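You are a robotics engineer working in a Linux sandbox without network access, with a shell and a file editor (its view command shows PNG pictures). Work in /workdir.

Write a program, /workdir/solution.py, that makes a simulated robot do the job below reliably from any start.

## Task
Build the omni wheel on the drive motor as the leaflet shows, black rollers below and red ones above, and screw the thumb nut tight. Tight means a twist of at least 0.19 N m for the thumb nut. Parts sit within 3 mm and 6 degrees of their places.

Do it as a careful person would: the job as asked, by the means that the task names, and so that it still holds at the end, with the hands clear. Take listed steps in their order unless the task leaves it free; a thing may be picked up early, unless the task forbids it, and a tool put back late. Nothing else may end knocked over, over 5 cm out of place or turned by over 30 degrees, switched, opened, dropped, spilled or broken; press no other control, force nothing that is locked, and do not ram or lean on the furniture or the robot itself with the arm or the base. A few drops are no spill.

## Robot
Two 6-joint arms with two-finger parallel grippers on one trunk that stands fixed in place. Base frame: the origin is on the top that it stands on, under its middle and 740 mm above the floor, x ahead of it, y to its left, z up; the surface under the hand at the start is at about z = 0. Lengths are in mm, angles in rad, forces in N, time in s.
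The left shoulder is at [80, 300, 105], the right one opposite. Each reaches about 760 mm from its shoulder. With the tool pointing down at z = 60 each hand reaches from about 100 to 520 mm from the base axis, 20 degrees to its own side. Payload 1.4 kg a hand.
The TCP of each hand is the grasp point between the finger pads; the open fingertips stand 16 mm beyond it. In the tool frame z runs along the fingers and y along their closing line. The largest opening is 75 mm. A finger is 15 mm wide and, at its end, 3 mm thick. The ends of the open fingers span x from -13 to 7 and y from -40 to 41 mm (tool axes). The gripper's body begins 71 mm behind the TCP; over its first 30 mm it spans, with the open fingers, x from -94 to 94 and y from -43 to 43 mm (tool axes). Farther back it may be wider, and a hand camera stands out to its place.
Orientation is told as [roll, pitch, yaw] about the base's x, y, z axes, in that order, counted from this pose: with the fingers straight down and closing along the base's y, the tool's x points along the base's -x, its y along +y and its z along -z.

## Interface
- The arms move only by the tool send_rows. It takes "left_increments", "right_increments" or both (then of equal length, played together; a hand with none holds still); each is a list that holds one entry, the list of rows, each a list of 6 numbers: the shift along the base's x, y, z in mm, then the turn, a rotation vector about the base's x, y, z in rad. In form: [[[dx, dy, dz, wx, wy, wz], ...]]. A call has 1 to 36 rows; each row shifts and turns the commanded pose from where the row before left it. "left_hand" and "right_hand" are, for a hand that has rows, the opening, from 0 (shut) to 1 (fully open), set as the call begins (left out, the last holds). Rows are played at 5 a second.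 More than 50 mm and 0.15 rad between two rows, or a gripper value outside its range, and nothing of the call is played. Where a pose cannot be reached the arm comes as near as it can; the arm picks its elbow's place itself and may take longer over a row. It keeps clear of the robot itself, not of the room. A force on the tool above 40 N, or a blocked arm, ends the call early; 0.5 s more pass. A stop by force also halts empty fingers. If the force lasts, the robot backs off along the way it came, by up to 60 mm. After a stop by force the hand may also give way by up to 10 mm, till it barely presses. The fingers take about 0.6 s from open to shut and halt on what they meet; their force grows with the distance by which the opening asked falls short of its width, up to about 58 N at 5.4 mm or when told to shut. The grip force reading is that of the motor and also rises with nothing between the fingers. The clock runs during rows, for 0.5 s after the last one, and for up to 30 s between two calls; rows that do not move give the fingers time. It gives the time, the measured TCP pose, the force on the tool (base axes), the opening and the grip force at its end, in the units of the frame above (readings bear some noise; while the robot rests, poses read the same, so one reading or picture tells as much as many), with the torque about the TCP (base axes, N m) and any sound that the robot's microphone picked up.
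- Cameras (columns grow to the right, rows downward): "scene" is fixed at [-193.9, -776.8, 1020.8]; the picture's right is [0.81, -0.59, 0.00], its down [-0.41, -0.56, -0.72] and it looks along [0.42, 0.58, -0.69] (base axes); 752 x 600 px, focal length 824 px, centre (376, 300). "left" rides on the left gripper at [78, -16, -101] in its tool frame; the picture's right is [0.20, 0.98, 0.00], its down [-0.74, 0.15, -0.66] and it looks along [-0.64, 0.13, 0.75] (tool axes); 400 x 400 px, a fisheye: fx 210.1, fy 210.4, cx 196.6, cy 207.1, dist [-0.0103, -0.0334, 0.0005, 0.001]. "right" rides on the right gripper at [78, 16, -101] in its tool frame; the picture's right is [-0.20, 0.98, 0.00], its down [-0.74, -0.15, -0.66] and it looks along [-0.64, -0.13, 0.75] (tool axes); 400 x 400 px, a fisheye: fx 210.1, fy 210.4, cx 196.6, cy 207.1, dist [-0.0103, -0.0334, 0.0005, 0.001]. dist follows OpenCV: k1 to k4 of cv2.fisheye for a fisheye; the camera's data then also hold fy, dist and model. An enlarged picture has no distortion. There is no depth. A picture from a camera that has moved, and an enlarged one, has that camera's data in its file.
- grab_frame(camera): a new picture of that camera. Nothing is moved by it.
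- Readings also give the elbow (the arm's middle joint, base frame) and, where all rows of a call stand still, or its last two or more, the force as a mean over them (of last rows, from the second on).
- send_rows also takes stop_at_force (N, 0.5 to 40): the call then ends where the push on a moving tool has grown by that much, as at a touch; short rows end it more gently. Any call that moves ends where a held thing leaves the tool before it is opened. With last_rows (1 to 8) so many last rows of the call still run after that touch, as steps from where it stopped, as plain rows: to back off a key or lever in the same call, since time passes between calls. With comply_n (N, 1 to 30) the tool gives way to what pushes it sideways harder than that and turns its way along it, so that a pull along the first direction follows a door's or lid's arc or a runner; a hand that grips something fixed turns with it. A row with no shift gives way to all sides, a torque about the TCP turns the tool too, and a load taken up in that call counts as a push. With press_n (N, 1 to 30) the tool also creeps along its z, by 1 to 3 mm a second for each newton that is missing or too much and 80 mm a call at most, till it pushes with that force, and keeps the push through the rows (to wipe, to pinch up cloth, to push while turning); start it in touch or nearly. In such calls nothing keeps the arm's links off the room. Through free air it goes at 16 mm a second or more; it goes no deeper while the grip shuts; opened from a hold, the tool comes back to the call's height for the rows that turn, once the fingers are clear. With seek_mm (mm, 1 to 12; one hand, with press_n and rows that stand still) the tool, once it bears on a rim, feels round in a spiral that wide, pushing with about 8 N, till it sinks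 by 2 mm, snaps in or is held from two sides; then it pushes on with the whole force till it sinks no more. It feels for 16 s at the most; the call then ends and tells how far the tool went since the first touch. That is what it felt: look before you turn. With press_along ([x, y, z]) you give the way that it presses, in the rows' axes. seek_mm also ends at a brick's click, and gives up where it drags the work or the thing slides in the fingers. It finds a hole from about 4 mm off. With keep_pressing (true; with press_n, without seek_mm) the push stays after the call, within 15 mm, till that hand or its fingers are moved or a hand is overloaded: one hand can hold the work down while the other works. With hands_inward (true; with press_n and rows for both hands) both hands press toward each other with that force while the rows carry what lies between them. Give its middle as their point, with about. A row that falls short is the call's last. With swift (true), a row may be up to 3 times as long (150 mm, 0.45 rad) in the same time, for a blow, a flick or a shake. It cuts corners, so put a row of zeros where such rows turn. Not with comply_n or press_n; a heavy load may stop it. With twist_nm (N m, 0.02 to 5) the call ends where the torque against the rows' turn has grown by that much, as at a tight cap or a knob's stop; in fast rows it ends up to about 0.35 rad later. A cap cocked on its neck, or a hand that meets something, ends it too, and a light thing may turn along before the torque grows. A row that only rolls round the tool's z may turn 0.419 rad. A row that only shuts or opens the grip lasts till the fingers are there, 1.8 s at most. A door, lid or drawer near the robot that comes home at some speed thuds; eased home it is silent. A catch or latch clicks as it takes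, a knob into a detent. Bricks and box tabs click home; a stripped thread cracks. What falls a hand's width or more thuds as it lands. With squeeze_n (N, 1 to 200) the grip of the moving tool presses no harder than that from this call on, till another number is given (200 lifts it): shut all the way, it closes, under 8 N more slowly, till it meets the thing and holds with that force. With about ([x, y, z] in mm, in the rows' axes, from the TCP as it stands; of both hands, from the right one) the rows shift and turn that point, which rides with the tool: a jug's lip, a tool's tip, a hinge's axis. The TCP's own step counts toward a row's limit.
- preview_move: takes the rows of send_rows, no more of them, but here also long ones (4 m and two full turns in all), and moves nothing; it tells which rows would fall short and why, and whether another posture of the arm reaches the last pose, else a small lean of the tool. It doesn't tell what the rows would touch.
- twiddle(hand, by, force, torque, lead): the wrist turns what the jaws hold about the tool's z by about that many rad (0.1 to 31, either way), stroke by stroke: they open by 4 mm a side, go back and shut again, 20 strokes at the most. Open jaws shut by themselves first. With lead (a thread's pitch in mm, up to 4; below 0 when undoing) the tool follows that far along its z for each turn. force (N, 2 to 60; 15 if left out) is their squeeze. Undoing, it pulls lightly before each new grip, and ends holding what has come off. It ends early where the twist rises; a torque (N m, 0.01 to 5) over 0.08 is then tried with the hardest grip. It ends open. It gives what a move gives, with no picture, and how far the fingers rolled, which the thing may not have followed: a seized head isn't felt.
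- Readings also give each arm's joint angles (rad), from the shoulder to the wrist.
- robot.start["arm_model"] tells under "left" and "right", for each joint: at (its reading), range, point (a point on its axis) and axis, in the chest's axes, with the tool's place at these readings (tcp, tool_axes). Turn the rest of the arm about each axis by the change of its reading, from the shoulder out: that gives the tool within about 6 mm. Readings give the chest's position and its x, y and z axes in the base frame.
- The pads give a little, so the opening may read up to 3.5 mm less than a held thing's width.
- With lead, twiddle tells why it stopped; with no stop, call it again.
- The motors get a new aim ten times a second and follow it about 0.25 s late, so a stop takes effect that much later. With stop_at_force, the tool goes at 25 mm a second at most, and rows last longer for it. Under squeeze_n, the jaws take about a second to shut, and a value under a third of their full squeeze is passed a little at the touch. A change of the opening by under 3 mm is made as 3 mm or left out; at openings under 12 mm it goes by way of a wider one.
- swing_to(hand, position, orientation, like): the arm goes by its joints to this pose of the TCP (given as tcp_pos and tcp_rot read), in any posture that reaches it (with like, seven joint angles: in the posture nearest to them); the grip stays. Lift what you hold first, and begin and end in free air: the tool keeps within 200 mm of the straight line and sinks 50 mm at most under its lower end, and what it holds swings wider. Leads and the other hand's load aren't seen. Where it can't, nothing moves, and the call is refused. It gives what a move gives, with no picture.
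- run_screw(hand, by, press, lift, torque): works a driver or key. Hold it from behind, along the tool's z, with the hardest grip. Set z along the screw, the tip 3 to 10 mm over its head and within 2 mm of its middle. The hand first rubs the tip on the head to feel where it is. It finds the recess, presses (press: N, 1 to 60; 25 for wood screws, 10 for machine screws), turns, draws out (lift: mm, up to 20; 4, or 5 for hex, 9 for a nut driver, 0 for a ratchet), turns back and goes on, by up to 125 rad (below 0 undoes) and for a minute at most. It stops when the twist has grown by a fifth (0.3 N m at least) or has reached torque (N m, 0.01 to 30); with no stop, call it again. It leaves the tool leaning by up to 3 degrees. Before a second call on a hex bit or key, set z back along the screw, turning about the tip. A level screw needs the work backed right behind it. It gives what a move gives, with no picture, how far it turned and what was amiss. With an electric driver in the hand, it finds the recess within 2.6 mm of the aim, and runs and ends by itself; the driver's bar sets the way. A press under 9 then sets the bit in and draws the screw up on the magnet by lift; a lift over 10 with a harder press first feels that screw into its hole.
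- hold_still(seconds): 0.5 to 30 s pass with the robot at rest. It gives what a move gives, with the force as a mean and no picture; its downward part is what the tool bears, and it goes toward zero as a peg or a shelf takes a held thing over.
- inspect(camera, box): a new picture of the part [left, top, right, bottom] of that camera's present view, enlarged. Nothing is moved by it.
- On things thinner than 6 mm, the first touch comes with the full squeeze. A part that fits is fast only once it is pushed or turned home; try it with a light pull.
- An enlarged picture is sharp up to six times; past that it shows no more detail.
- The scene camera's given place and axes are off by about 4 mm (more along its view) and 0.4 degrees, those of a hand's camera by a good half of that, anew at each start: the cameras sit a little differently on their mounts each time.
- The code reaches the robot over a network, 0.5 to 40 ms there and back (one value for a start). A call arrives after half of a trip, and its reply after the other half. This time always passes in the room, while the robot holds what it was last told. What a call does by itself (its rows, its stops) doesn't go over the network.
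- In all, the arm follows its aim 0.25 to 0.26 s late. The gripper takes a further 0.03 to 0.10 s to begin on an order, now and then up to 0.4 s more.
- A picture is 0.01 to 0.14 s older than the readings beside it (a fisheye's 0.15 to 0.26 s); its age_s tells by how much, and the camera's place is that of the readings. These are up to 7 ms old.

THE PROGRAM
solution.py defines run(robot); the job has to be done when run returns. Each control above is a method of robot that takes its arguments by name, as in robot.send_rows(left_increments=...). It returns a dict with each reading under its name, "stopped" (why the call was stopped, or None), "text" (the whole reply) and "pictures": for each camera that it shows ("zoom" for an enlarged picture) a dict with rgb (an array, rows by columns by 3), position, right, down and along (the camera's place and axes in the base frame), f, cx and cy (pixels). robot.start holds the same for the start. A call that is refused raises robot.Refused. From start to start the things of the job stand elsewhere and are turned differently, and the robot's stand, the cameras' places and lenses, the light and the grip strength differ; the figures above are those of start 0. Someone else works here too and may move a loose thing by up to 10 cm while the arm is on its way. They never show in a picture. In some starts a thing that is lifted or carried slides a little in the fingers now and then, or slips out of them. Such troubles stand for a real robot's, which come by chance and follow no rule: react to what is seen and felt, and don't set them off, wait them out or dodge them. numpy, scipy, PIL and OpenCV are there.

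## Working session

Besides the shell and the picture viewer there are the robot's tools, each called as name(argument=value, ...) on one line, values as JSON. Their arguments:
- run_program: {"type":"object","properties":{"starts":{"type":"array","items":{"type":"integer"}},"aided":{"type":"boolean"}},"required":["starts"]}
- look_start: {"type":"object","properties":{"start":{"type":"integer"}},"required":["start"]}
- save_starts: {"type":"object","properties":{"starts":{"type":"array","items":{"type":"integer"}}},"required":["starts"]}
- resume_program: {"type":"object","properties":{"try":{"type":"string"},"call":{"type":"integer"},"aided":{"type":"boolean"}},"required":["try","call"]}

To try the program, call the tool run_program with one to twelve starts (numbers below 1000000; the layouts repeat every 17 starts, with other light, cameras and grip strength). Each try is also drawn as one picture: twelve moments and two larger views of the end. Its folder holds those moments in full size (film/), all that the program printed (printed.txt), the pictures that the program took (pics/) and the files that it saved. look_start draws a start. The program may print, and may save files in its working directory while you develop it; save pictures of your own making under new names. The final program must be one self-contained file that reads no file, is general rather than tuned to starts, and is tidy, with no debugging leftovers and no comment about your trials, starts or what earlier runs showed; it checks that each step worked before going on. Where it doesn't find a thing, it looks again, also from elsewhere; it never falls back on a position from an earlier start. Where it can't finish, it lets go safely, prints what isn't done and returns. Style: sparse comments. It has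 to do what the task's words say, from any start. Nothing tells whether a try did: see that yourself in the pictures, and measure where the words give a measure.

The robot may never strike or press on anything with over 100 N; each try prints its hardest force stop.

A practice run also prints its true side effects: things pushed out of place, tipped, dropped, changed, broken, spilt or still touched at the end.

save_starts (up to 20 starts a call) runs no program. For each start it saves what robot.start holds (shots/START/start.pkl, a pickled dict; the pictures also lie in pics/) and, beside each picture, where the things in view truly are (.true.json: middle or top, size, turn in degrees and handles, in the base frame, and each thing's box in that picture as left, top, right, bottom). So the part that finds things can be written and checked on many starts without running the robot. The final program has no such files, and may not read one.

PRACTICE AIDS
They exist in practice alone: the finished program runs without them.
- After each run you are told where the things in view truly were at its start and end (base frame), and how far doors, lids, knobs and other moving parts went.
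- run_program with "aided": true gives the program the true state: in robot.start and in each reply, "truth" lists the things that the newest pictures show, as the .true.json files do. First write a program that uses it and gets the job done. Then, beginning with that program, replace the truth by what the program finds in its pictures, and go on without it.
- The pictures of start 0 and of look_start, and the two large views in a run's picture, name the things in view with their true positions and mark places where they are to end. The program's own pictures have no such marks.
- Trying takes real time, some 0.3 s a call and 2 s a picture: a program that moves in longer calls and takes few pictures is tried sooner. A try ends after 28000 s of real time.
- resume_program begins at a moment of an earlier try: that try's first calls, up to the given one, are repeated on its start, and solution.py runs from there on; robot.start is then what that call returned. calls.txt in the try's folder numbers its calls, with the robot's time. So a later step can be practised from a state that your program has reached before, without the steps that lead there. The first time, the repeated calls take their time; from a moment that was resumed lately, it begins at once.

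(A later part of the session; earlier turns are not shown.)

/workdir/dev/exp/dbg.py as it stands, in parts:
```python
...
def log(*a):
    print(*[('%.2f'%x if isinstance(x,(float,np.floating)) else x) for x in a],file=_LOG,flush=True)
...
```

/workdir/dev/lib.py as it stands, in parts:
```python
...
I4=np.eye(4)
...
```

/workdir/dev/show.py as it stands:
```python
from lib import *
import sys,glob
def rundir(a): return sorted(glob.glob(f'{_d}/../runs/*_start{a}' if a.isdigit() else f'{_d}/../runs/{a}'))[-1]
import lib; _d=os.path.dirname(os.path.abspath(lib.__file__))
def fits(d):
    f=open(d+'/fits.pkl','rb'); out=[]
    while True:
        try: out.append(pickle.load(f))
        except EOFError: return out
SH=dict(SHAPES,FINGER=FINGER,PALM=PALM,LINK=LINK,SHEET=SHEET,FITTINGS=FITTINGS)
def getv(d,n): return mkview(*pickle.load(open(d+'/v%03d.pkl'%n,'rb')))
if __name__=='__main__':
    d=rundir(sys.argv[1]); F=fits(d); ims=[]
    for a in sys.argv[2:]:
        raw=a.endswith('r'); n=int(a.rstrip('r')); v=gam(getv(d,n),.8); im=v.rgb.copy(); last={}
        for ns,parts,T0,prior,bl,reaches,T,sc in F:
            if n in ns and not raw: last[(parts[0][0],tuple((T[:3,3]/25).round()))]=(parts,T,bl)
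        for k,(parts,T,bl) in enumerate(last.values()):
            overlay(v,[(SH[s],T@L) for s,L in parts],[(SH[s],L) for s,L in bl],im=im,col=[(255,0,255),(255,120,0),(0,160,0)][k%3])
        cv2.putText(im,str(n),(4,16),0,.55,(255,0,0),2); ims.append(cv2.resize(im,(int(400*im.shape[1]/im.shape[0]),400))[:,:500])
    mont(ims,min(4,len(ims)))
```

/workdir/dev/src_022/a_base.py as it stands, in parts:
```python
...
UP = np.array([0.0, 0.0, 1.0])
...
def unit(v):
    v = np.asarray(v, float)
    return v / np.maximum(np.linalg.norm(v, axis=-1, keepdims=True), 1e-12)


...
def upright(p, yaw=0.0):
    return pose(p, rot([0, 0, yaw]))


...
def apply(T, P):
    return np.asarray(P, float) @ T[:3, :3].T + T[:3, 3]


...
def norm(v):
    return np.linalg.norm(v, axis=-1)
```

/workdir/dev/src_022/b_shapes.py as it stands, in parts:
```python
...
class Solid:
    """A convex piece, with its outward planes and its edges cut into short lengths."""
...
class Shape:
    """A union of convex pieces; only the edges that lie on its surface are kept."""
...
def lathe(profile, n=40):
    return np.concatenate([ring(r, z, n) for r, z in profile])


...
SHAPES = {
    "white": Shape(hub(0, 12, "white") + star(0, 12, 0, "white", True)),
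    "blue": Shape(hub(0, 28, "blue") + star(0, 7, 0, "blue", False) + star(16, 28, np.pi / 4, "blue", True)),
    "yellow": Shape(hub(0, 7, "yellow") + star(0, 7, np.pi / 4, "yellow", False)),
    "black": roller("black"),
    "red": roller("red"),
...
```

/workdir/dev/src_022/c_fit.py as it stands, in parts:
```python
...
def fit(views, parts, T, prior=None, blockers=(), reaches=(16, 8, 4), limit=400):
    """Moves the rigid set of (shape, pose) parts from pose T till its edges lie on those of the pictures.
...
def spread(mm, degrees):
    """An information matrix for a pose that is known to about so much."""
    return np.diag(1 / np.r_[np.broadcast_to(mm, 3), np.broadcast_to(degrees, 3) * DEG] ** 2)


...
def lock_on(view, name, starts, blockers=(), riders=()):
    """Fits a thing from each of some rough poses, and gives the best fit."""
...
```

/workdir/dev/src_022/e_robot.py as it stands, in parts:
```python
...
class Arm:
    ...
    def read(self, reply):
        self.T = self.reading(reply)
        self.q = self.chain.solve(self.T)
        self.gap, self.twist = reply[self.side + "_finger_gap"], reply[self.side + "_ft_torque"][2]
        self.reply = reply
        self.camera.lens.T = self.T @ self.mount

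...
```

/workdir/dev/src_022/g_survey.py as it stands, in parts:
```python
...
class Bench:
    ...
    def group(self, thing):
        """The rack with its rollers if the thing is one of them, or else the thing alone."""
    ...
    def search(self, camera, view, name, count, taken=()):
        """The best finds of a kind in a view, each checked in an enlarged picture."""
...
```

View /tmp/m.png

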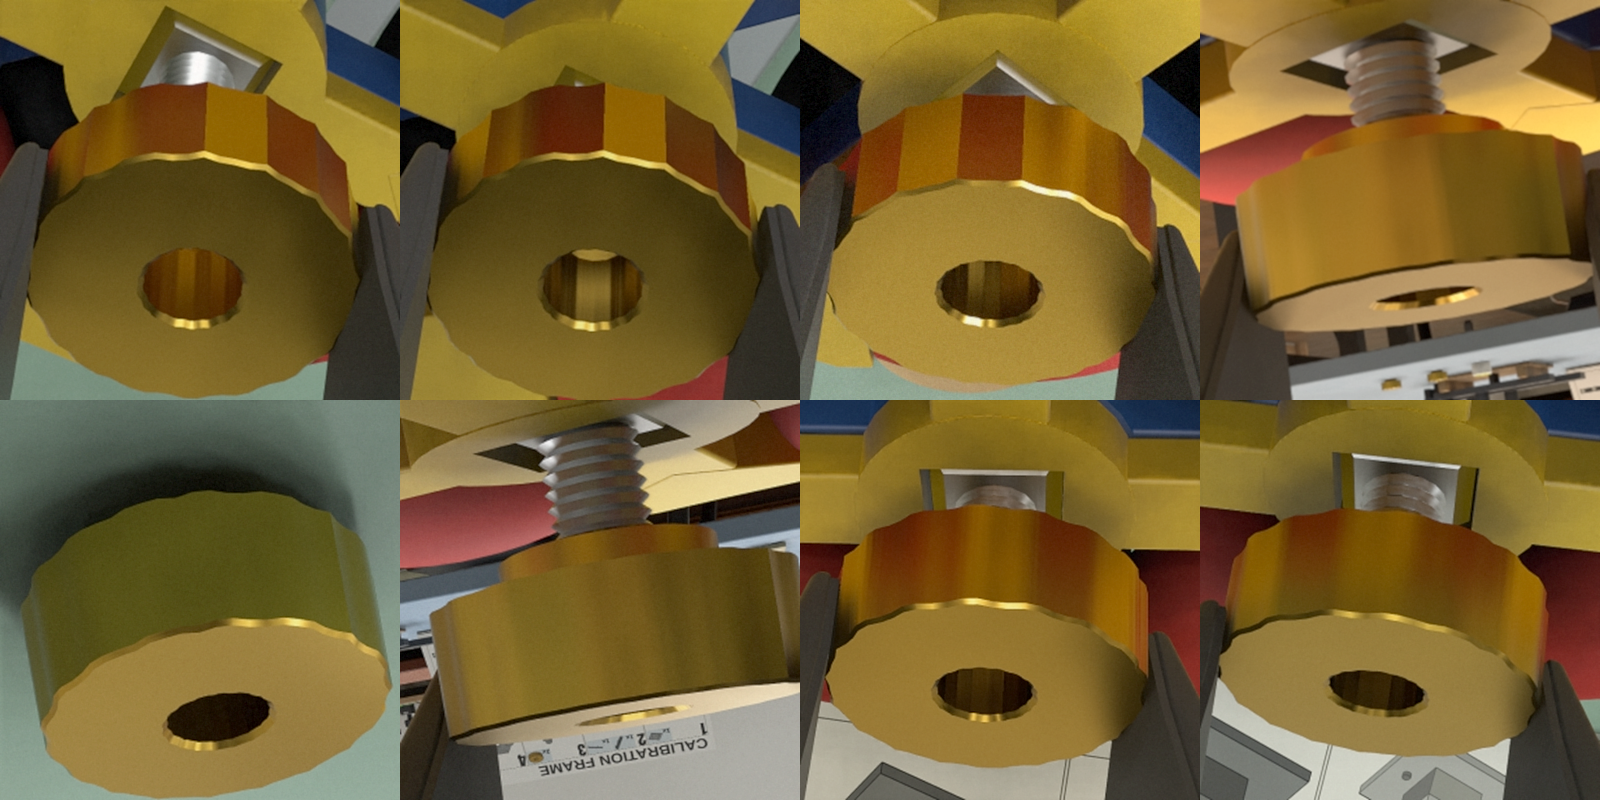

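```bash
cd /workdir/dev; cat > nb2.py <<'E'
from show import *
import glob,re
cases=[]
for d in sorted(glob.glob('/workdir/runs/02[012]_start*')):
    if not os.path.exists(d+'/fits.pkl'): continue
    F=fits(d); L=open(d+'/log.txt').read().splitlines()
    idx=[i for i,l in enumerate(L) if l.startswith('nut left') and float(l.split()[-1])<2]
    if not idx: continue
    i=idx[-1]
    ns=eval(re.search(r'fit (\[.*?\])',L[i-1]).group(1))
    fs=[f for f in F if f[0]==ns]
    f=[f for f in fs if f[1][0][0]=='nut'][-1]; Y=[f for f in fs if f[1][0][0]=='yellow'][-1][6]
    cases.append((d,[getv(d,n) for n in ns],f,Y))
def mk(R,c,h,boss,cb=0):
    a = np.linspace(0, np.pi / 4, 6)
    prof=[(R-cb,4),(R,4+cb),(R,16-c),(R-c,16)]
    P=[(r*np.cos(u),r*np.sin(u),z) for r,z in prof for u in a]+[(h*np.cos(u),h*np.sin(u),z) for z in (4,16) for u in a[[0,-1]]]
    S=[Solid(apply(upright([0,0,0],k*np.pi/4),P),'brass') for k in range(8)]
    if boss: S.append(Solid(lathe([(boss,0),(boss,4.5)]),'brass'))
    return Shape(S)
def ev(shape):
    out=[]
    for d,vs,f,Y in cases:
        X=f[6]
        for _ in range(3):
            r=fit(vs,[(shape,I4)],X,(X,spread(2,3)),[(SH[s],L) for s,L in f[4]],(10,5,3)); X=r.T
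        a=unit((X[:3,3]-vs[0].eye)); h=unit(a*[1,1,0]); s=np.cross(UP,h)
        e=X[:3,3]-apply(Y,[0,0,16]); e=e-Y[:3,2]*(e@Y[:3,2]); out.append((e@h,e@s,r.score))
    return np.array(out)
np.set_printoptions(precision=1,linewidth=220)
for args in [None,(17.8,0,5.6,10.5),(17.8,.6,5.6,10.5),(17.8,.6,5.6,0),(17.7,.6,5.8,10.5),(17.9,.6,5.8,10.5),(17.8,.4,5.8,10.5),(17.8,.6,5.8,10.5,.6),(17.8,.8,5.8,10.5)]:
    o=ev(SHAPES['nut'] if args is None else mk(*args))
    print(args,'mean %.2f sd %.2f score %.2f'%(o[:,0].mean(),o[:,0].std(),o[:,2].mean()),o[:,0])
E
python3 nb2.py
```

```text
None mean 0.06 sd 1.39 score 0.73 [ 0.5  1.  -0.1 -0.3 -0.4  1.   1.5  1.3 -0.8 -1.9 -0.9 -0.5 -1.1 -1.8  1.5  0.8 -0.8  0.6 -1.1 -1.2 -0.9  0.6  4.5]
(17.8, 0, 5.6, 10.5) mean 0.08 sd 1.37 score 0.73 [ 0.5  1.  -0.1 -0.4 -0.4  1.   1.5  1.3 -0.8 -1.8 -0.9 -0.5 -0.7 -1.8  1.5  0.8 -0.8  0.6 -1.1 -1.2 -1.   0.6  4.5]
(17.8, 0.6, 5.6, 10.5) mean -1.28 sd 0.69 score 0.67 [-1.3 -1.4 -0.9 -0.9 -0.7 -1.  -0.3 -0.5 -1.4 -2.5 -1.4 -1.5 -1.5 -2.2 -1.1 -0.4 -1.9 -1.4 -1.6 -2.8 -1.9  0.1 -0.7]
(17.8, 0.6, 5.6, 0) mean -1.18 sd 1.03 score 0.66 [-1.2 -1.4 -0.9 -0.9 -0.7 -1.1 -0.4 -0.6 -1.4 -2.6 -1.4 -1.6 -1.8 -2.2 -1.1 -0.3 -1.9 -1.4 -1.6 -3.  -2.1  0.1  2.3]
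(17.7, 0.6, 5.8, 10.5) mean -1.78 sd 0.68 score 0.67 [-1.9 -2.2 -1.6 -1.7 -1.1 -1.6 -0.8 -0.9 -1.7 -3.  -2.1 -2.1 -2.1 -2.9 -1.7 -0.7 -2.3 -1.8 -2.1 -2.9 -2.2 -0.5 -1. ]
(17.9, 0.6, 5.8, 10.5) mean -0.88 sd 0.65 score 0.68 [-0.8 -1.  -0.4 -0.7 -0.1 -0.6 -0.5 -0.1 -0.9 -2.  -1.  -1.2 -1.  -1.7 -0.7  0.1 -1.2 -0.9 -1.2 -2.5 -1.5  0.3 -0.5]
(17.8, 0.4, 5.8, 10.5) mean -0.69 sd 1.14 score 0.71 [-0.5 -1.1 -0.6 -0.8 -0.6 -0.9  0.2  0.  -0.9 -2.1 -1.1 -1.3 -1.1 -2.1 -0.5 -0.3 -1.7 -0.8 -0.9 -1.5 -1.3  0.4  3.8]
(17.8, 0.6, 5.8, 10.5, 0.6) mean -2.68 sd 0.68 score 0.68 [-2.1 -2.3 -2.3 -3.2 -2.1 -3.3 -2.5 -2.1 -3.1 -3.8 -3.4 -3.6 -3.3 -3.3 -2.4 -1.6 -2.6 -2.4 -3.3 -2.4 -3.4 -1.9 -1.2]
(17.8, 0.8, 5.8, 10.5) mean -1.23 sd 1.24 score 0.62 [-1.2 -1.9 -0.6 -1.2  0.1 -1.9 -1.5 -1.1 -2.2 -3.3 -1.6 -1.4 -1.8 -2.7 -0.6 -0.3 -2.3 -1.2 -2.9 -0.5 -1.4  0.4  2.8]
```

```bash
cd /workdir/dev; sed -i 's/^for args in .*/for args in [(18,.6,5.8,10.5),(18.05,.6,5.8,10.5),(18.1,.6,5.8,10.5),(18,.7,5.8,10.5),(18,.55,5.6,10.5),(18,.6,5.5,11),(18,.6,5.2,10.5),(18,.6,5.6,10.8)]:/' nb2.py; python3 nb2.py; cat >> nb2.py <<'E'
E
cat > nb3.py <<'E'
from show import *
import glob
exec(open('nb2.py').read().split("def mk")[1].split("def ev")[0].join(["def mk",""]))
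new=mk(18,.6,5.6,10.5); old=SHAPES['nut']
def locks(d):
    f=open(d+'/locks.pkl','rb'); out=[]
    while True:
        try: out.append(pickle.load(f))
        except EOFError: return out
for d in sorted(glob.glob('/workdir/runs/022_start*')):
    row=[]
    for n,name,starts,bl,riders,T,sc in locks(d):
        if name!='nut' or n<0: continue
        v=getv(d,n); r=[]
        for s in (old,new):
            SHAPES['nut']=s
            f=lock_on(v,'nut',starts,[(SH[s],L) for s,L in bl]); r.append(f)
        row.append('%s %.2f>%.2f (%d>%d) %.1f'%('S' if v.fixed else 'W' if v.k is not None else 'Z',r[0].score,r[1].score,r[0].count,r[1].count,norm(r[0].T[:3,3]-r[1].T[:3,3])))
    print(d[-8:],' | '.join(row[:8]))
E
python3 nb3.py
```

```text
(18, 0.6, 5.8, 10.5) mean -0.38 sd 0.78 score 0.68 [ 0.  -0.4  0.1 -0.3  0.2 -0.4 -0.2  0.3 -0.4 -1.5 -0.4 -0.7 -0.8 -1.2 -0.2  0.4 -0.8 -0.4 -0.9 -2.3 -1.2  0.8  1.4]
(18.05, 0.6, 5.8, 10.5) mean -0.27 sd 0.67 score 0.68 [ 0.2 -0.1  0.4 -0.2  0.5 -0.2  0.   0.5 -0.2 -1.2 -0.2 -0.5 -0.6 -1.1  0.   0.5 -0.7 -0.2 -0.8 -2.  -0.9  1.1 -0.2]
(18.1, 0.6, 5.8, 10.5) mean -0.00 sd 0.65 score 0.68 [ 0.5  0.1  0.6  0.1  0.7  0.   0.3  0.8  0.1 -0.9 -0.  -0.2 -0.3 -0.9  0.3  0.6 -0.4  0.1 -0.6 -1.8 -0.7  1.2  0.2]
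(18, 0.7, 5.8, 10.5) mean -0.38 sd 0.89 score 0.65 [-0.7 -0.4  0.3 -0.1  0.9 -1.  -0.4  0.2 -0.6 -1.7 -0.6 -0.5 -0.7 -1.2 -0.3  0.4 -0.9 -0.6 -1.8 -1.1 -1.1  1.1  2.2]
(18, 0.55, 5.6, 10.5) mean -0.30 sd 0.82 score 0.69 [ 0.2 -0.4  0.1 -0.1  0.1 -0.3  0.   0.4 -0.4 -1.3 -0.3 -0.7 -0.8 -1.2 -0.1  0.3 -1.  -0.3 -0.8 -2.1 -1.1  0.9  2.1]
(18, 0.6, 5.5, 11) mean -0.31 sd 0.55 score 0.67 [-0.2 -0.4  0.1 -0.3  0.1 -0.5 -0.2  0.3 -0.4 -1.5 -0.3 -0.7 -0.5 -1.3 -0.1  0.4 -0.9 -0.4 -0.8  0.3 -1.   0.9  0.1]
(18, 0.6, 5.2, 10.5) mean -0.45 sd 0.67 score 0.68 [-0.2 -0.5  0.2 -0.3  0.1 -0.1 -0.1  0.5 -0.3 -1.4 -0.4 -0.8 -0.8 -1.3 -0.3  0.4 -0.9 -0.4 -0.7 -2.3 -1.3  0.8 -0.2]
(18, 0.6, 5.6, 10.8) mean -0.39 sd 0.57 score 0.68 [ 0.1 -0.4  0.  -0.4  0.1 -0.5 -0.1  0.3 -0.6 -1.5 -0.2 -0.7 -0.5 -1.2 -0.1  0.4 -1.  -0.4 -0.7 -1.5 -0.9  0.9 -0.1]
start100 S 0.81>0.62 (155>222) 2.6 | W 0.88>0.79 (105>145) 0.7
_start66 S 0.84>0.67 (152>217) 2.6 | W 0.88>0.83 (109>153) 1.1
_start68 S 0.20>0.24 (140>212) 0.2 | S 0.16>0.18 (154>203) 2.0 | S 0.17>0.18 (140>201) 0.6 | Z 0.90>0.82 (154>207) 1.2 | W 0.89>0.82 (117>165) 0.4
_start69 S 0.84>0.66 (157>227) 2.8 | W 0.87>0.80 (108>151) 0.2
_start70 S 0.84>0.67 (154>225) 3.4 | W 0.91>0.86 (118>153) 0.5 | Z 0.49>0.54 (138>194) 2.6 | Z 0.57>0.50 (72>200) 9.0 | S 0.83>0.65 (144>212) 3.5 | W 0.79>0.72 (114>169) 0.8
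_start72 S 0.85>0.70 (144>216) 3.2 | W 0.89>0.80 (117>165) 0.6 | Z 0.60>0.57 (133>175) 1.0
_start75 S 0.83>0.66 (155>227) 3.7 | W 0.87>0.75 (102>147) 0.6
_start77 S 0.21>0.22 (152>215) 0.2 | S 0.19>0.20 (149>220) 1.1 | S 0.19>0.19 (154>216) 0.5 | Z 0.91>0.83 (152>205) 3.4 | W 0.90>0.82 (112>159) 1.3
_start78 S 0.90>0.76 (154>228) 1.4 | W 0.86>0.81 (111>145) 0.3
_start83 S 0.21>0.19 (148>206) 1.9 | S 0.23>0.25 (140>209) 1.5 | S 0.16>0.12 (140>194) 0.7 | Z 0.90>0.76 (153>220) 0.3 | S 0.21>0.23 (149>209) 0.4 | S 0.20>0.25 (140>210) 2.3 | S 0.11>0.09 (140>194) 3.0 | Z 0.90>0.75 (152>220) 0.3
_start84 S 0.89>0.78 (142>199) 0.4 | W 0.91>0.83 (117>168) 0.4
_start95 S 0.88>0.77 (154>209) 3.8 | W 0.89>0.85 (114>146) 0.3 | Z 0.66>0.54 (90>150) 2.4 | Z 0.73>0.62 (136>190) 0.3 | Z 0.68>0.51 (83>141) 9.7 | Z 0.49>0.53 (90>148) 7.6
```

```bash
cd /workdir/runs; grep -v "^  mv" 022_start83/log.txt | grep -v "  fit" | grep -v "^line\|^twist\|^stroke\|^LIES\|^search\|^seat" | cut -c1-230 | head -150
```

```text
leaflet [(np.float64(0.75), array([688.,  78.]), -88), (np.float64(0.43), array([694., -48.]), -41), (np.float64(0.56), array([763., 125.]), -85)]
doubts {'white': -0.17, 'black': -0.79, 'blue': 1.58, 'red': 0.21, 'yellow': 0.11, 'nut': 1.58, 'motor': 9.0, 'rack': -0.1}
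doubts {'white': -0.17, 'black': -0.79, 'blue': -0.28, 'red': 0.21, 'yellow': -0.31, 'nut': -0.32, 'motor': -0.08, 'rack': -0.1}
doubts {'white': -0.17, 'black': -0.79, 'blue': -0.28, 'red': 0.21, 'yellow': -0.31, 'nut': -0.32, 'motor': -0.08, 'rack': -0.1}
doubts {'white': -0.17, 'black': -0.79, 'blue': -0.28, 'red': 0.21, 'yellow': -0.31, 'nut': -0.32, 'motor': -0.08, 'rack': -0.1}
doubts {'white': -0.17, 'black': -0.79, 'blue': -0.28, 'red': -0.83, 'yellow': -0.31, 'nut': -0.32, 'motor': -0.08, 'rack': -0.28}
SURVEY 19s motor [461.2 -17.1] -128.11 ('leaflet', array([688.,  78.,   0.]), -88) ('white', array([138.,  38.,   6.]), 79) ('black', array([ 529., -267.,   22.]), 83) ('black', array([ 429., -255.,   22.]), 83) ('black', array([ 
ADD white call 58 t 58.40 cpu 24.86
PLAN white 0.86 right pitch 30.00 [-5.8  0.  23.4] [ 0.  0. 80.]
spot white 0.71 645 [15.3  8.4  2.1  1.2 -5.1  0.2]
pick 20 [ 13.8   5.5 -34.2   1.7  -5.3   0.4]
pick 0 [ -3.3  -0.8 -21.8  -0.1  -0.   -0.2]
pick 0 [-3.3  1.   0.4  0.2 -0.2  0.3]
pick 0 [-0.8  0.6  0.6 -0.2 -1.1  0.7]
gap 31.90 49.60
held [ 0.2  0.2 -0.3  0.7 -0.   0.2] 31.80
spot motor 0.73 393 [17.7  6.5  2.  -1.9 -4.9 -2.1]
plate left 36.00 [ 0.2 -0.2 36.   0.7  0.7 -0.3] read 145.20 [2.9, 2.9, 1.0]
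plate left -0.35 [ 1.6 -0.2 -0.4  0.5 -0.1  0.7] read 109.20 [-0.3, -1.6, -0.3]
ADD black call 100 t 104.70 cpu 29.72
PLAN black 11.29 left pitch 25.00 [-6.   0.   8.2] [-46.   -1.1  88.5]
spot black 0.76 95 [ -5.5 -38.3  21.5  -7.6   0.4   1.9]
SETBACK the black lies elsewhere
ADD black call 106 t 139.30 cpu 45.86
PLAN black 4.14 right pitch 30.00 [-6.7  0.   7.7] [-1.1 46.  88.5]
spot black 0.76 93 [17.5 32.4 -7.   7.6 -0.8  3.7]
SETBACK the black lies elsewhere
ADD black call 112 t 159.20 cpu 49.59
PLAN black 13.43 left pitch 30.00 [-1.7  0.   7.7] [-46.   -1.1  88.5]
spot black 0.73 105 [-18.6 -30.5  21.8  -6.7   1.1  -3.9]
pick 20 [-18.  -26.4 -11.9  -6.9  -0.   -3.7]
pick 0 [-13.7  -3.3 -33.6   0.7   1.3  -0.8]
pick 0 [ 3.8 11.4 -5.1  1.5  0.1  1.1]
pick 0 [ 2.8 10.5 -4.7  1.7  0.1  1. ]
pick 0 [ 1.9  9.1 -4.3  1.6  0.2  1. ]
pick 0 [ 1.8  7.2 -4.5  1.7  0.3  0.9]
SETBACK the hand does not get to the black
doubts {'white': 0.0, 'black': -1.46, 'blue': 1.58, 'red': 0.21, 'yellow': 0.11, 'nut': 1.58, 'motor': 0.0, 'rack': -0.1}
doubts {'white': 0.0, 'black': -1.46, 'blue': -0.26, 'red': 0.21, 'yellow': -0.31, 'nut': -0.32, 'motor': 0.0, 'rack': -0.1}
doubts {'white': 0.0, 'black': -1.46, 'blue': -0.26, 'red': 0.21, 'yellow': -0.31, 'nut': -0.32, 'motor': 0.0, 'rack': -0.1}
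doubts {'white': 0.0, 'black': -1.46, 'blue': -0.26, 'red': -0.76, 'yellow': -0.31, 'nut': -0.32, 'motor': 0.0, 'rack': -0.28}
SURVEY 14s motor [469.7  -6.9] -130.24 ('leaflet', array([688.,  78.,   0.]), -88) ('black', array([ 536., -261.,   22.]), 83) ('black', array([ 437., -249.,   22.]), 83) ('black', array([ 547., -172.,   22.]), 83) ('black', array
ADD black call 163 t 229.40 cpu 72.16
PLAN black 13.53 left pitch 45.00 [-13.5   0.    5.7] [-46.   -1.1  88.5]
spot black 0.52 85 [-10.7 -60.4  13.    5.   -0.7  -9.9]
SETBACK the black is not where it was
doubts {'white': 0.0, 'black': -0.81, 'blue': 1.58, 'red': 0.2, 'yellow': 0.11, 'nut': 1.58, 'motor': 0.0, 'rack': -0.07}
doubts {'white': 0.0, 'black': -0.81, 'blue': -0.28, 'red': 0.2, 'yellow': -0.31, 'nut': -0.32, 'motor': 0.0, 'rack': -0.07}
doubts {'white': 0.0, 'black': -0.81, 'blue': -0.28, 'red': 0.2, 'yellow': -0.31, 'nut': -0.32, 'motor': 0.0, 'rack': -0.07}
doubts {'white': 0.0, 'black': -0.81, 'blue': -0.28, 'red': -0.25, 'yellow': -0.31, 'nut': -0.32, 'motor': 0.0, 'rack': -0.07}
SURVEY 17s motor [469.7  -6.9] -130.24 ('leaflet', array([688.,  78.,   0.]), -88) ('rack', array([ 467., -208.,    0.]), 83) ('black', array([ 536., -261.,   22.]), 83) ('black', array([ 437., -249.,   22.]), 83) ('black', array(
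ADD black call 206 t 294.50 cpu 97.04
PLAN black 10.33 left pitch 45.00 [-8.5  0.   5.7] [-46.   -1.1  88.5]
spot rack 0.76 507 [-13.2 -41.2  26.4  -6.3  -0.6   2.2]
pick 20 [-11.8 -45.2 -25.5  -4.3   2.    1.4]
pick 0 [ -0.7   3.9 -22.1   1.7   1.5   1. ]
pick 0 [ -0.5   4.6 -10.4   1.5   0.4   0.3]
pick 0 [ 0.9  3.1 -1.8  0.5 -0.1  0.4]
pick 0 [ 2.2 -0.1 -3.4 -0.2 -0.2  0.6]
pick 0 [-0.6  0.8 -4.  -0.2  0.6  0.3]
gap 25.60 20.10
held [ 1.9 -1.1  7.9  0.2 -0.1 -1.4] 25.60
spot motor 0.65 567 [ -8.6 -26.4  26.4  -0.6  -1.8  -0.8]
spot motor 0.57 517 [ 6.5 -8.7 22.5 -7.1 -5.1  1.5]
roller left 0.00 [ 1.4  2.1  5.6 -3.2 -6.  -0.8] read 126.00 [-0.4, 0.8, -0.6]
spot motor 0.53 536 [ 10.5 -13.7  25.3  -9.   -6.8  -0.7]
roller left 0.00 [ 0.6 -0.8  9.6 -3.6 -4.6  2.5] read 131.20 [-1.4, -0.2, 0.1]
roller left 0.75 [-0.2  0.2  0.3 -4.  -0.2 -0. ] read 121.90 [1.0, -0.3, -1.4]
ADD black call 293 t 403.60 cpu 131.25
PLAN black 1.65 right pitch 25.00 [-6.   0.   8.2] [-1.3 46.  88.5]
spot rack 0.81 387 [19.7 22.9  4.7 -3.7 -3.9  0.9]
SETBACK the black lies elsewhere
ADD black call 299 t 422.40 cpu 134.52
PLAN black 1.03 right pitch 25.00 [-6.   0.   8.2] [-1.3 46.  88.5]
spot rack 0.79 479 [-5.1 -9.7 -9.5 -4.4 -2.9  0.2]
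pick 20 [ -7.8  -6.8 -38.6  -4.4  -2.8   0.6]
pick 0 [ 1.4  5.1 -5.9 -0.6 -1.7  0. ]
pick 0 [ 0.5  1.1  4.4 -0.3 -0.4 -0.2]
pick 0 [-0.1  0.2  3.2 -0.5 -0.1 -0.2]
pick 0 [-0.4  0.4  2.7 -0.4 -0.  -0.2]
pick 0 [-0.9 -0.1  0.5 -0.6  0.1 -0.2]
gap 25.80 20.10
held [ 0.6 -0.1 -0.5 -0.1 -0.6  0.2] 25.80
spot motor 0.72 578 [25.2  9.7 -0.5 -1.8 -5.5 -2. ]
spot motor 0.72 557 [ 4.7 -0.9 -1.3 -2.3 -4.9  0.3]
roller left 0.00 [ 0.7  0.4  0.4  4.6 -0.3  0.1] read 98.20 [-4.6, -2.1, -2.4]
ADD black call 343 t 468.10 cpu 141.45
PLAN black 0.35 right pitch 20.00 [-5.3  0.   8.7] [  1.2 -46.   88.5]
spot rack 0.66 534 [ 8.8  1.1  0.1 -3.2 -2.7  2. ]
pick 20 [  4.4   1.9 -36.   -3.7  -2.9   0.7]
pick 0 [ -2.9   5.8 -13.9  -0.1  -0.5  -0.1]
pick 0 [-1.6  3.4  3.   0.  -0.2 -0.1]
pick 0 [-0.2 -0.4 -2.7 -2.2  0.  -0.5]
pick 0 [-0.5 -0.4 -3.  -1.2 -0.  -0.3]
pick 0 [ 1.   0.1  0.1 -1.  -0.6 -0.2]
gap 25.80 19.40
held [-0.4 -0.2 -0.2  0.5 -0.9  0.1] 25.80
spot motor 0.78 551 [14.  -3.  11.1 -1.5 -5.5 -0.2]
roller left 0.00 [-0.3  0.1  0.3 -5.7  0.1 -0.4] read 103.00 [-3.7, -3.5, -2.6]
ADD black call 383 t 512.10 cpu 146.42
PLAN black 0.15 right pitch 15.00 [-4.5  0.   9.1] [46.   1.3 88.5]
spot rack 0.67 557 [ 2.2  3.5  7.8 -2.6 -2.9  0.6]
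pick 20 [  1.5   8.3 -30.8   1.8  -3.6   0.3]
pick 0 [ -3.    1.5 -21.8   1.2   0.3   1.2]
pick 0 [-1.8  2.   0.7  0.1 -0.2 -0.1]
pick 0 [ 0.   1.3 -0.  -0.7 -0.8 -0.5]
gap 26.00 19.50
held [-1.8  0.3  0.   0.8 -1.1  0.3] 26.00
spot motor 0.78 535 [ 7.9 -9.   5.8 -2.9 -4.8  0.1]
roller left 0.00 [-0.  -0.1  0.5  0.   0.2 -0.3] read 103.10 [-0.6, -1.7, -1.3]
ADD blue call 423 t 556.40 cpu 151.06
PLAN blue 3.72 left pitch 40.00 [-4.7 -4.7 38.5] [ 0.  0. 92.]
spot blue 0.80 585 [13.4 30.6 14.9  4.8 -2.4 -0.1]
SETBACK the blue lies elsewhere
ADD blue call 429 t 575.20 cpu 156.17
PLAN blue 3.88 left pitch 40.00 [-4.7 -4.7 38.5] [ 0.  0. 92.]
spot blue 0.82 604 [ 1.1  0.4 13.4  5.3 -2.3 -0.1]
pick 20 [ -1.5  -4.4 -17.    5.6  -2.7  -0.1]
pick 0 [ -1.4  -0.2 -15.1  -0.3  -0.7  -0. ]
pick 0 [-3.3  2.  -3.4 -0.   0.5  0.4]
pick 0 [ 0.3  0.1 -3.1 -0.8 -0.5  0.5]
pick 0 [-0.2  0.  -2.9 -0.9 -0.5  0.5]
pick 0 [ 0.   0.  -0.5 -0.7 -0.8  0.5]
gap 33.00 51.10
held [ 0.2 -0.4  0.6  0.8  0.9 -0.5] 33.00
spot motor 0.71 429 [  5.9 -34.3  18.5  -5.5  -4.9   1.9]
plate left 25.99 [ 0.1 -0.  26.   0.1  0.1 -0.5] read 173.10 [-1.1, 2.1, -3.2]
plate left -0.03 [ 0.3  0.3 -0.   0.4  0.6  0. ] read 147.80 [-0.3, 0.5, -1.7]
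ADD red call 472 t 619.90 cpu 160.89
PLAN red 9.79 right pitch 30.00 [-1.7  0.   7.7] [-33.5  31.5 116.5]
spot rack 0.69 550 [-7.7 -7.4 -8.7 -3.8 -2.  -1.3]
pick 20 [-10.6  -9.  -33.5  -4.4  -2.1   0.8]
pick 0 [ -1.4   3.6 -17.6  -0.2  -0.2  -0.2]
pick 0 [-0.1  1.8 -1.7  0.1 -0.2  0.1]
pick 0 [-0.   0.1 -2.  -0.5 -0.2 -0.1]
pick 0 [-0.1  0.1 -1.9 -0.5 -0.2 -0. ]
gap 25.60 17.60
held [-0.3 -0.2  1.7  0.3 -0.6 -0.1] 25.60
spot motor 0.76 375 [15.7 20.4 -0.5 -1.9 -4.9 -2.8]
SETBACK the motor lies elsewhere
ADD red call 492 t 659.90 cpu 168.63
spot motor 0.73 375 [ 6.4 -6.4  4.1 -2.6 -4.2 -0.6]
roller left 0.00 [ 0.2  0.1  0.5  2.3  0.3 -0.3] read 132.20 [-0.7, 0.4, 1.4]
ADD red call 519 t 685.70 cpu 172.24
PLAN red 10.76 right pitch 30.00 [-1.7  0.   7.7] [-33.6  31.5 116.5]
spot rack 0.65 435 [-1.2  2.7 -3.3 -4.5 -3.  -0.8]
pick 20 [  2.    1.1 -36.9  -4.2  -3.7   2.5]
pick 0 [ -2.6   2.4 -23.1   2.2   0.6   0.4]
pick 0 [-1.9  1.8  3.5  0.8 -0.5  0.8]
pick 0 [ 1.8  1.7 -0.7 -1.8 -0.7 -0.4]
```

```bash
cd /workdir/runs; grep -v "  fit" 022_start70/log.txt | awk '/PLAN nut/{f=1} f' | head -30 | cut -c1-260; echo; grep -v "^  mv" 022_start84/log.txt | grep -B22 -A22 "another hold" | cut -c1-200; echo;  grep -v "^  mv" 022_start95/log.txt | grep -B22 -A22 "another hold" | cut -c1-200
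```

```text
PLAN nut 13.05 right pitch 50.00 [-5.9  0.  21.1] [  0.   0. 127.]
  mv left 32 0.00 None [-435.5, -457.5, 1413.4, 1485.7, 1571.4, 0.7] [-1331.7, -453.5, -107.6, 114.3, 31.5, 138.8] [-4.6, -13.9, -8.4, 1.3, 8.4, -0.7] [0.0, 3.9, 8.4, -1.6, -0.8, 0.6] [7.9, 21.1, 17.8, 15.3, 12.1, 12.8]
  mv right 32 0.00 54 [713.4, 906.3, 818.9, 1473.5, 689.1, -1747.9] [1147.6, 1360.4, -589.4, -10.8, -887.9, -1757.7] [6.6, -15.7, 36.2, -28.9, 9.4, 2.8] [0.0, -3.7, 1.3, 3.6, 3.6, 1.5] [8.4, 16.7, 17.5, 16.3, 11.6, 9.7]
spot nut 0.91 118 [-0.3 -6.1  1.4 -1.   3.   2.4]
pick 20 [  2.9  -6.3 -30.9  -4.2   6.4  -0.3]
  mv right 15.00 0.00 None [697.4, 986.6, 817.1, 1487.8, 670.9, -1780.1] [-11.7, 37.2, 1.3, 4.1, -15.2, -19.7] [2.7, 16.5, -1.5, 8.1, 0.7, -4.9] [0.0, -10.0, 9.3, -4.4, 5.9, 1.9] [6.4, 19.8, 21.5, 12.3, 14.0, 10.6]
pick 0 [  2.4   3.2 -11.9  -1.2   1.   -0.4]
  mv right 15.00 0.00 None [701.8, 1032.9, 806.5, 1472.6, 670.1, -1772.4] [1.7, 29.8, -9.1, -23.4, -1.5, 12.6] [-1.8, -7.0, -7.9, 2.8, 1.6, -1.2] [0.0, -3.4, 8.9, -1.1, 6.1, 1.2] [7.2, 16.5, 21.7, 10.7, 14.1, 9.1]
pick 0 [-3.3  1.1 -5.5 -3.  -0.   0.1]
  mv right 15.00 0.00 None [716.4, 1023.0, 811.7, 1454.7, 705.1, -1741.2] [16.5, -2.9, 13.1, -20.8, 33.4, 32.4] [0.2, 3.4, -12.2, 10.7, -12.3, -4.5] [0.0, -6.1, 5.8, 0.0, 6.4, 1.0] [7.6, 17.9, 20.1, 11.3, 14.3, 9.5]
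pick 0 [ 0.4 -1.3 -2.8 -1.8  0.4 -0.1]
  mv right 30.00 0.00 None [716.7, 1030.8, 799.5, 1466.8, 701.7, -1743.6] [0.0, 4.3, 0.0, 1.4, 8.9, 2.1] [0.7, 3.5, -8.9, 5.1, -2.3, -2.5] [0.0, -4.8, 0.9, 4.3, 3.3, 0.4] [7.6, 18.6, 22.5, 13.4, 17.4, 10.8]
pick 0 [-1.8  1.9 -1.8 -2.1 -0.8 -0.1]
  mv right 30.00 0.00 None [717.4, 1042.3, 790.5, 1474.9, 681.0, -1750.5] [0.0, 8.0, 0.0, 2.9, -18.5, -4.5] [-0.2, -11.4, 9.1, -9.8, 0.1, 4.7] [0.0, -3.4, 0.9, 5.8, 2.8, -0.0] [7.6, 17.9, 22.5, 12.9, 18.0, 11.5]
pick 0 [-0.3  0.3 -2.7 -4.5 -2.8  0.1]
  mv right 15.00 0.00 None [744.7, 1034.4, 769.2, 1465.4, 767.4, -1688.6] [27.5, 3.5, -30.5, 0.3, 86.3, 57.3] [-2.1, 2.5, -9.7, -0.9, -2.7, -4.1] [0.0, -7.9, 0.9, 1.9, 2.8, 0.7] [7.6, 20.2, 22.5, 14.8, 18.0, 12.9]
SETBACK the hand does not get to the nut
  mv right 10 0.00 None [738.6, 932.7, 777.1, 1478.4, 751.2, -1701.9] [-2.3, -49.4, 3.8, 9.2, -7.3, -4.0] [0.9, 26.3, 6.8, 4.0, 0.7, -2.8] [0.0, -6.9, -3.0, 1.8, 2.1, 0.1] [8.2, 19.7, 20.6, 14.8, 18.7, 14.2]
  mv right 32 0.00 None [-436.2, -457.6, 1413.3, 1486.0, 1570.9, 0.1] [-1176.1, -1413.3, 622.9, 7.6, 817.1, 1704.0] [-7.9, -6.2, 1.3, -5.1, -4.1, -4.8] [0.0, 1.1, -0.2, 3.4, 2.3, -0.3] [8.5, 23.7, 19.2, 14.0, 18.9, 13.3]
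search scene nut rough [352.5  92.5] merit 0.83 144 at [348.7  91.1   3.9] -> [348.7  91.1   0. ] 1.00 0.68
doubts {'white': 0.0, 'black': 0.0, 'blue': 0.0, 'red': 0.0, 'yellow': 0.0, 'nut': -0.25, 'motor': 0.0, 'rack': 9.0}
SURVEY 1s motor [237.1  79.1] 166.11 ('leaflet', array([660.,  84.,   0.]), -86) ('nut', array([349.,  91.,   0.]), 1)
ADD nut call 450 t 507.10 cpu 74.65
PLAN nut 9.44 left pitch 5.00 [-3.5  0.  23.4] [  0.   0. 127.]
  mv left 32 0.00 54 [654.1, 402.2, 1513.2, 1145.0, 1538.8, -374.3] [1094.5, 871.6, 107.5, -343.3, -40.7, -374.0] [4.9, 2.6, 0.8, 2.1, -5.1, 2.4] [0.0, -1.6, 5.1, -1.1, 1.3, 0.5] [6.5, 18.3, 16.1, 15.0, 10.0, 13.0]
spot nut 0.79 114 [ 5.3 -3.7 -4.5 -0.4  1.2 -1.8]
pick 20 [  5.4   0.6 -32.8  -0.4  -0.7   0.2]
  mv left 15.00 0.00 None [650.1, 428.5, 1610.9, 1013.0, 1535.7, -378.0] [-4.4, 13.7, 46.1, -66.5, 1.0, -3.0] [0.6, 3.9, -10.0, 3.3, -1.6, -0.7] [0.0, -0.6, 5.4, -0.2, -0.0, 0.8] [5.1, 17.8, 15.9, 15.5, 8.7, 13.7]
pick 0 [ -1.8   0.5 -21.5  -0.1   0.    0.1]
  mv left 15.00 0.00 None [651.9, 447.2, 1667.4, 934.7, 1533.1, -375.9] [1.2, 14.8, 66.5, -81.5, -1.0, 2.8] [-1.5, -9.1, 12.5, -11.2, -0.3, -3.7] [0.0, 1.0, 1.4, 1.1, -0.2, 0.7] [5.3, 17.0, 17.9, 16.1, 8.8, 13.5]

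  fit [92, 93] motor s 0.73 n 560 d [ 0.  -0.5 -0.2  0.  -0.2  0.1]
  fit [92, 93] white s 0.74 n 538 d [-0.1 -0.1 -0.  -0.   0.2 -0.1]
roller left 0.00 [-0.3  0.2  0.6 -1.   0.2  0.1] read 101.70 [1.1, 0.8, 0.1]
  fit [94, 95] motor s 0.74 n 667 d [-0.6  0.9  0.3 -0.  -0.2  0.1]
  fit [94, 95] black s 0.85 n 267 d [-0.3  0.1 -0.2  0.1 -0.1  0.1]
LIES black [ 0.3  0.1 -0.2 -0.  -0.   0.1] 0.85 z 88.27 yaw 151.06
ADD black call 164 t 234.10 cpu 58.34
PLAN black 11.91 right pitch 25.00 [7.4 0.  9.9] False
  fit [96] rack s 0.84 n 364 d [-0. -0. -0.  0.  0.  0.]
  fit [96] rack s 0.84 n 364 d [-0.  0.  0. -0. -0.  0.]
spot rack 0.84 364 [10.8  5.   4.8  0.9  0.6  0.5]
  fit [97] black s 0.82 n 156 d [ 0.1 -0.3 -1.6  0.1  1.2 -0.1]
pick 20 [ 11.1   8.8 -34.5   2.4   0.7   0.9]
  fit [98] black s 0.88 n 156 d [ 0.5 -1.9  0.3  0.1 -0.1 -0.1]
pick 0 [  0.2  -0.1 -16.    0.5  -0.4   0.1]
  fit [99] black s 0.87 n 155 d [ 0.3  0.  -0.1 -0.3 -0.1 -0. ]
pick 0 [ 0.3  1.   2.2 -0.3 -0.2 -0.1]
  fit [100] black s 0.87 n 158 d [-0.4 -0.1 -0.2 -0.  -0.  -0. ]
pick 0 [-0.2  0.8  1.5 -0.5 -0.2 -0.1]
gap 25.70 18.90
  fit [101] black s 0.83 n 134 d [ 0.2 -0.   0.1  0.6  0.3 -0. ]
held [ 0.7 -0.1 -1.5 -0.1 -0.2  0.2] 25.70
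SETBACK the black needs another hold
ADD black call 184 t 279.90 cpu 67.80
PLAN black 1.99 right pitch 20.00 [-5.3  0.   8.7] [46.  -0.8 88.5]
  fit [103] black s 0.88 n 109 d [ 0.3 -0.2 -0.3  0.1 -0.1 -0.1]
  fit [103] black s 0.87 n 109 d [-0.   0.   0.   0.1 -0.   0.1]
spot black 0.87 109 [ 7.4  7.3 -1.7  1.5  1.3  0.3]
  fit [104] black s 0.86 n 189 d [-2.7  1.4  3.6  0.3  0.2  0.1]
pick 20 [  6.3   9.6 -29.4   2.3   1.8  -0.3]
  fit [105] black s 0.83 n 192 d [-0.8 -0.3  0.  -0.1  0.1  0.2]
pick 0 [  0.4  -0.6 -20.2  -0.1   0.1   0.3]
  fit [106] black s 0.83 n 192 d [-0.5 -0.   0.1 -0.1  0.   0.1]
pick 0 [ 2.3  2.9 -0.8  0.5 -0.2 -0.1]
  fit [107] black s 0.81 n 193 d [-0.5  0.4 -0.1 -0.   0.1  0.1]
pick 0 [ 0.8 -0.5 -1.5 -0.3  0.3 -0.1]
gap 25.70 20.00
  fit [108] black s 0.72 n 163 d [ 0.2  0.1  0.1 -0.3  0.2  0.1]
held [-1.3  0.2  1.5  0.4 -0.   0. ] 25.70
  fit [109] motor s 0.73 n 518 d [ 0.   0.1 -0.   0.1 -0.   0.1]
  fit [109] motor s 0.73 n 519 d [ 0. -0.  0.  0. -0.  0.]
spot motor 0.73 519 [-7.9  6.9 -1.5  3.4  1.2  1.1]
  fit [110, 111] black s 0.83 n 281 d [-0.5 -0.4 -0.4  0.  -0.1  0.1]
  fit [110, 111] motor s 0.74 n 486 d [-1.  -0.6  1.3 -0.9  0.4 -0.2]
  fit [110, 111] white s 0.75 n 500 d [-0.4 -0.3  0.4  0.   0.3  0.3]

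  fit [17] white s 0.18 n 575 d [ 0.5  0.4  1.1  0.7 -3.1  0.6]
  fit [17] white s 0.19 n 511 d [ 0.7 -0.7 -0.4 -0.1 -0.1  0.2]
  fit [17] white s 0.19 n 512 d [ 0.6 -0.5 -0.3 -0.  -0.2  0.3]
spot white 0.60 663 [-0.  -8.6  9.7 -1.7 -0.7  1.1]
  fit [18] white s 0.62 n 668 d [ 0.   0.   0.1 -0.1 -0.1  0. ]
pick 20 [  2.6  -5.2 -33.2   0.1  -0.    2. ]
  fit [19] white s 0.62 n 616 d [-3.3 -1.5  0.1  0.  -0.  -0.2]
pick 0 [ -2.1   0.6 -24.6   0.7  -0.3   0.4]
  fit [20] white s 0.54 n 516 d [0.2 1.  0.7 0.  0.1 0.1]
pick 0 [ 1.8 -0.4  5.1 -0.4 -0.5  0.2]
  fit [21] white s 0.53 n 519 d [ 0.2 -0.1  0.3 -0.  -0.  -0. ]
pick 0 [ 1.3 -0.   4.5 -0.3 -0.3  0.2]
  fit [22] white s 0.53 n 543 d [-0.4 -0.3 -0.1 -0.   0.   0. ]
pick 0 [-1.7  2.5  2.6  0.4  0.5  0.1]
  fit [23] white s 0.53 n 536 d [ 0.   0.   0.2  0.  -0.   0. ]
pick 0 [-1.6  2.3  2.7  0.4  0.4  0.1]
  fit [24] white s 0.53 n 520 d [ 0.4  0.4 -0.2  0.   0.  -0. ]
gap 34.40 56.30
  fit [25] white s 0.28 n 536 d [ 0.9 -1.4 -1.2 -5.2 -1.8 -0.5]
  fit [25] white s 0.50 n 541 d [ 0.1 -0.  -0.  -0.1 -0.   0. ]
  fit [25] white s 0.50 n 542 d [ 0.  0. -0. -0. -0.  0.]
held [ 1.1  0.  -1.6  0.   8.8 -0.2] 32.80
SETBACK the white needs another hold
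ADD white call 51 t 79.60 cpu 16.93
PLAN white 1.83 left pitch 35.00 [-6.2  0.  23. ] [ 0.  0. 80.]
  fit [27] white s 0.62 n 667 d [-0.1  0.1  0.1  0.  -0.   0. ]
  fit [27] white s 0.62 n 662 d [-0.  0.  0.  0.  0. -0.]
  fit [27] white s 0.62 n 661 d [-0.1  0.   0.   0.  -0.1  0.1]
  fit [27] white s 0.62 n 654 d [ 0. -0. -0. -0.  0. -0.]
  fit [27] white s 0.62 n 665 d [-0.2  0.2  0.2  0.1 -0.  -0. ]
  fit [27] white s 0.62 n 663 d [ 0. -0. -0.  0.  0.  0.]
  fit [27] white s 0.62 n 659 d [-0.2  0.1  0.2 -0.   0.1 -0.1]
  fit [27] white s 0.62 n 659 d [ 0. -0. -0.  0. -0.  0.]
  fit [27] white s 0.18 n 564 d [ 0.8 -1.2 -0.7 -0.2  0.6 -1.4]
  fit [27] white s 0.19 n 556 d [-0.5 -0.1  0.1 -0.   0.2 -0.5]
  fit [27] white s 0.16 n 661 d [-0.2  1.1  0.4 -0.7  1.4 -0.9]
  fit [27] white s 0.16 n 658 d [-0.9  1.3  1.  -0.2  0.4 -0.6]
spot white 0.62 654 [ 4.3 -4.7  3.8 -1.5 -1.  -0.1]
  fit [28] white s 0.64 n 663 d [-0.1  0.1  0.2 -0.  -0.  -0. ]
pick 20 [  4.7  -5.5 -27.2  -1.7  -1.2   0.1]
  fit [29] white s 0.60 n 605 d [-0.3  0.9  0.   0.   0.   0.2]
pick 0 [ -0.4  -0.  -14.3  -0.7  -0.6   0.1]
  fit [30] white s 0.53 n 536 d [-0.2  0.5 -0.1  0.1  0.1  0.1]
pick 0 [ 0.6 -0.4  2.1 -0.3 -0.2  0.2]
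  fit [31] white s 0.55 n 566 d [-0.7 -0.5 -0.1 -0.  -0.  -0.1]
```

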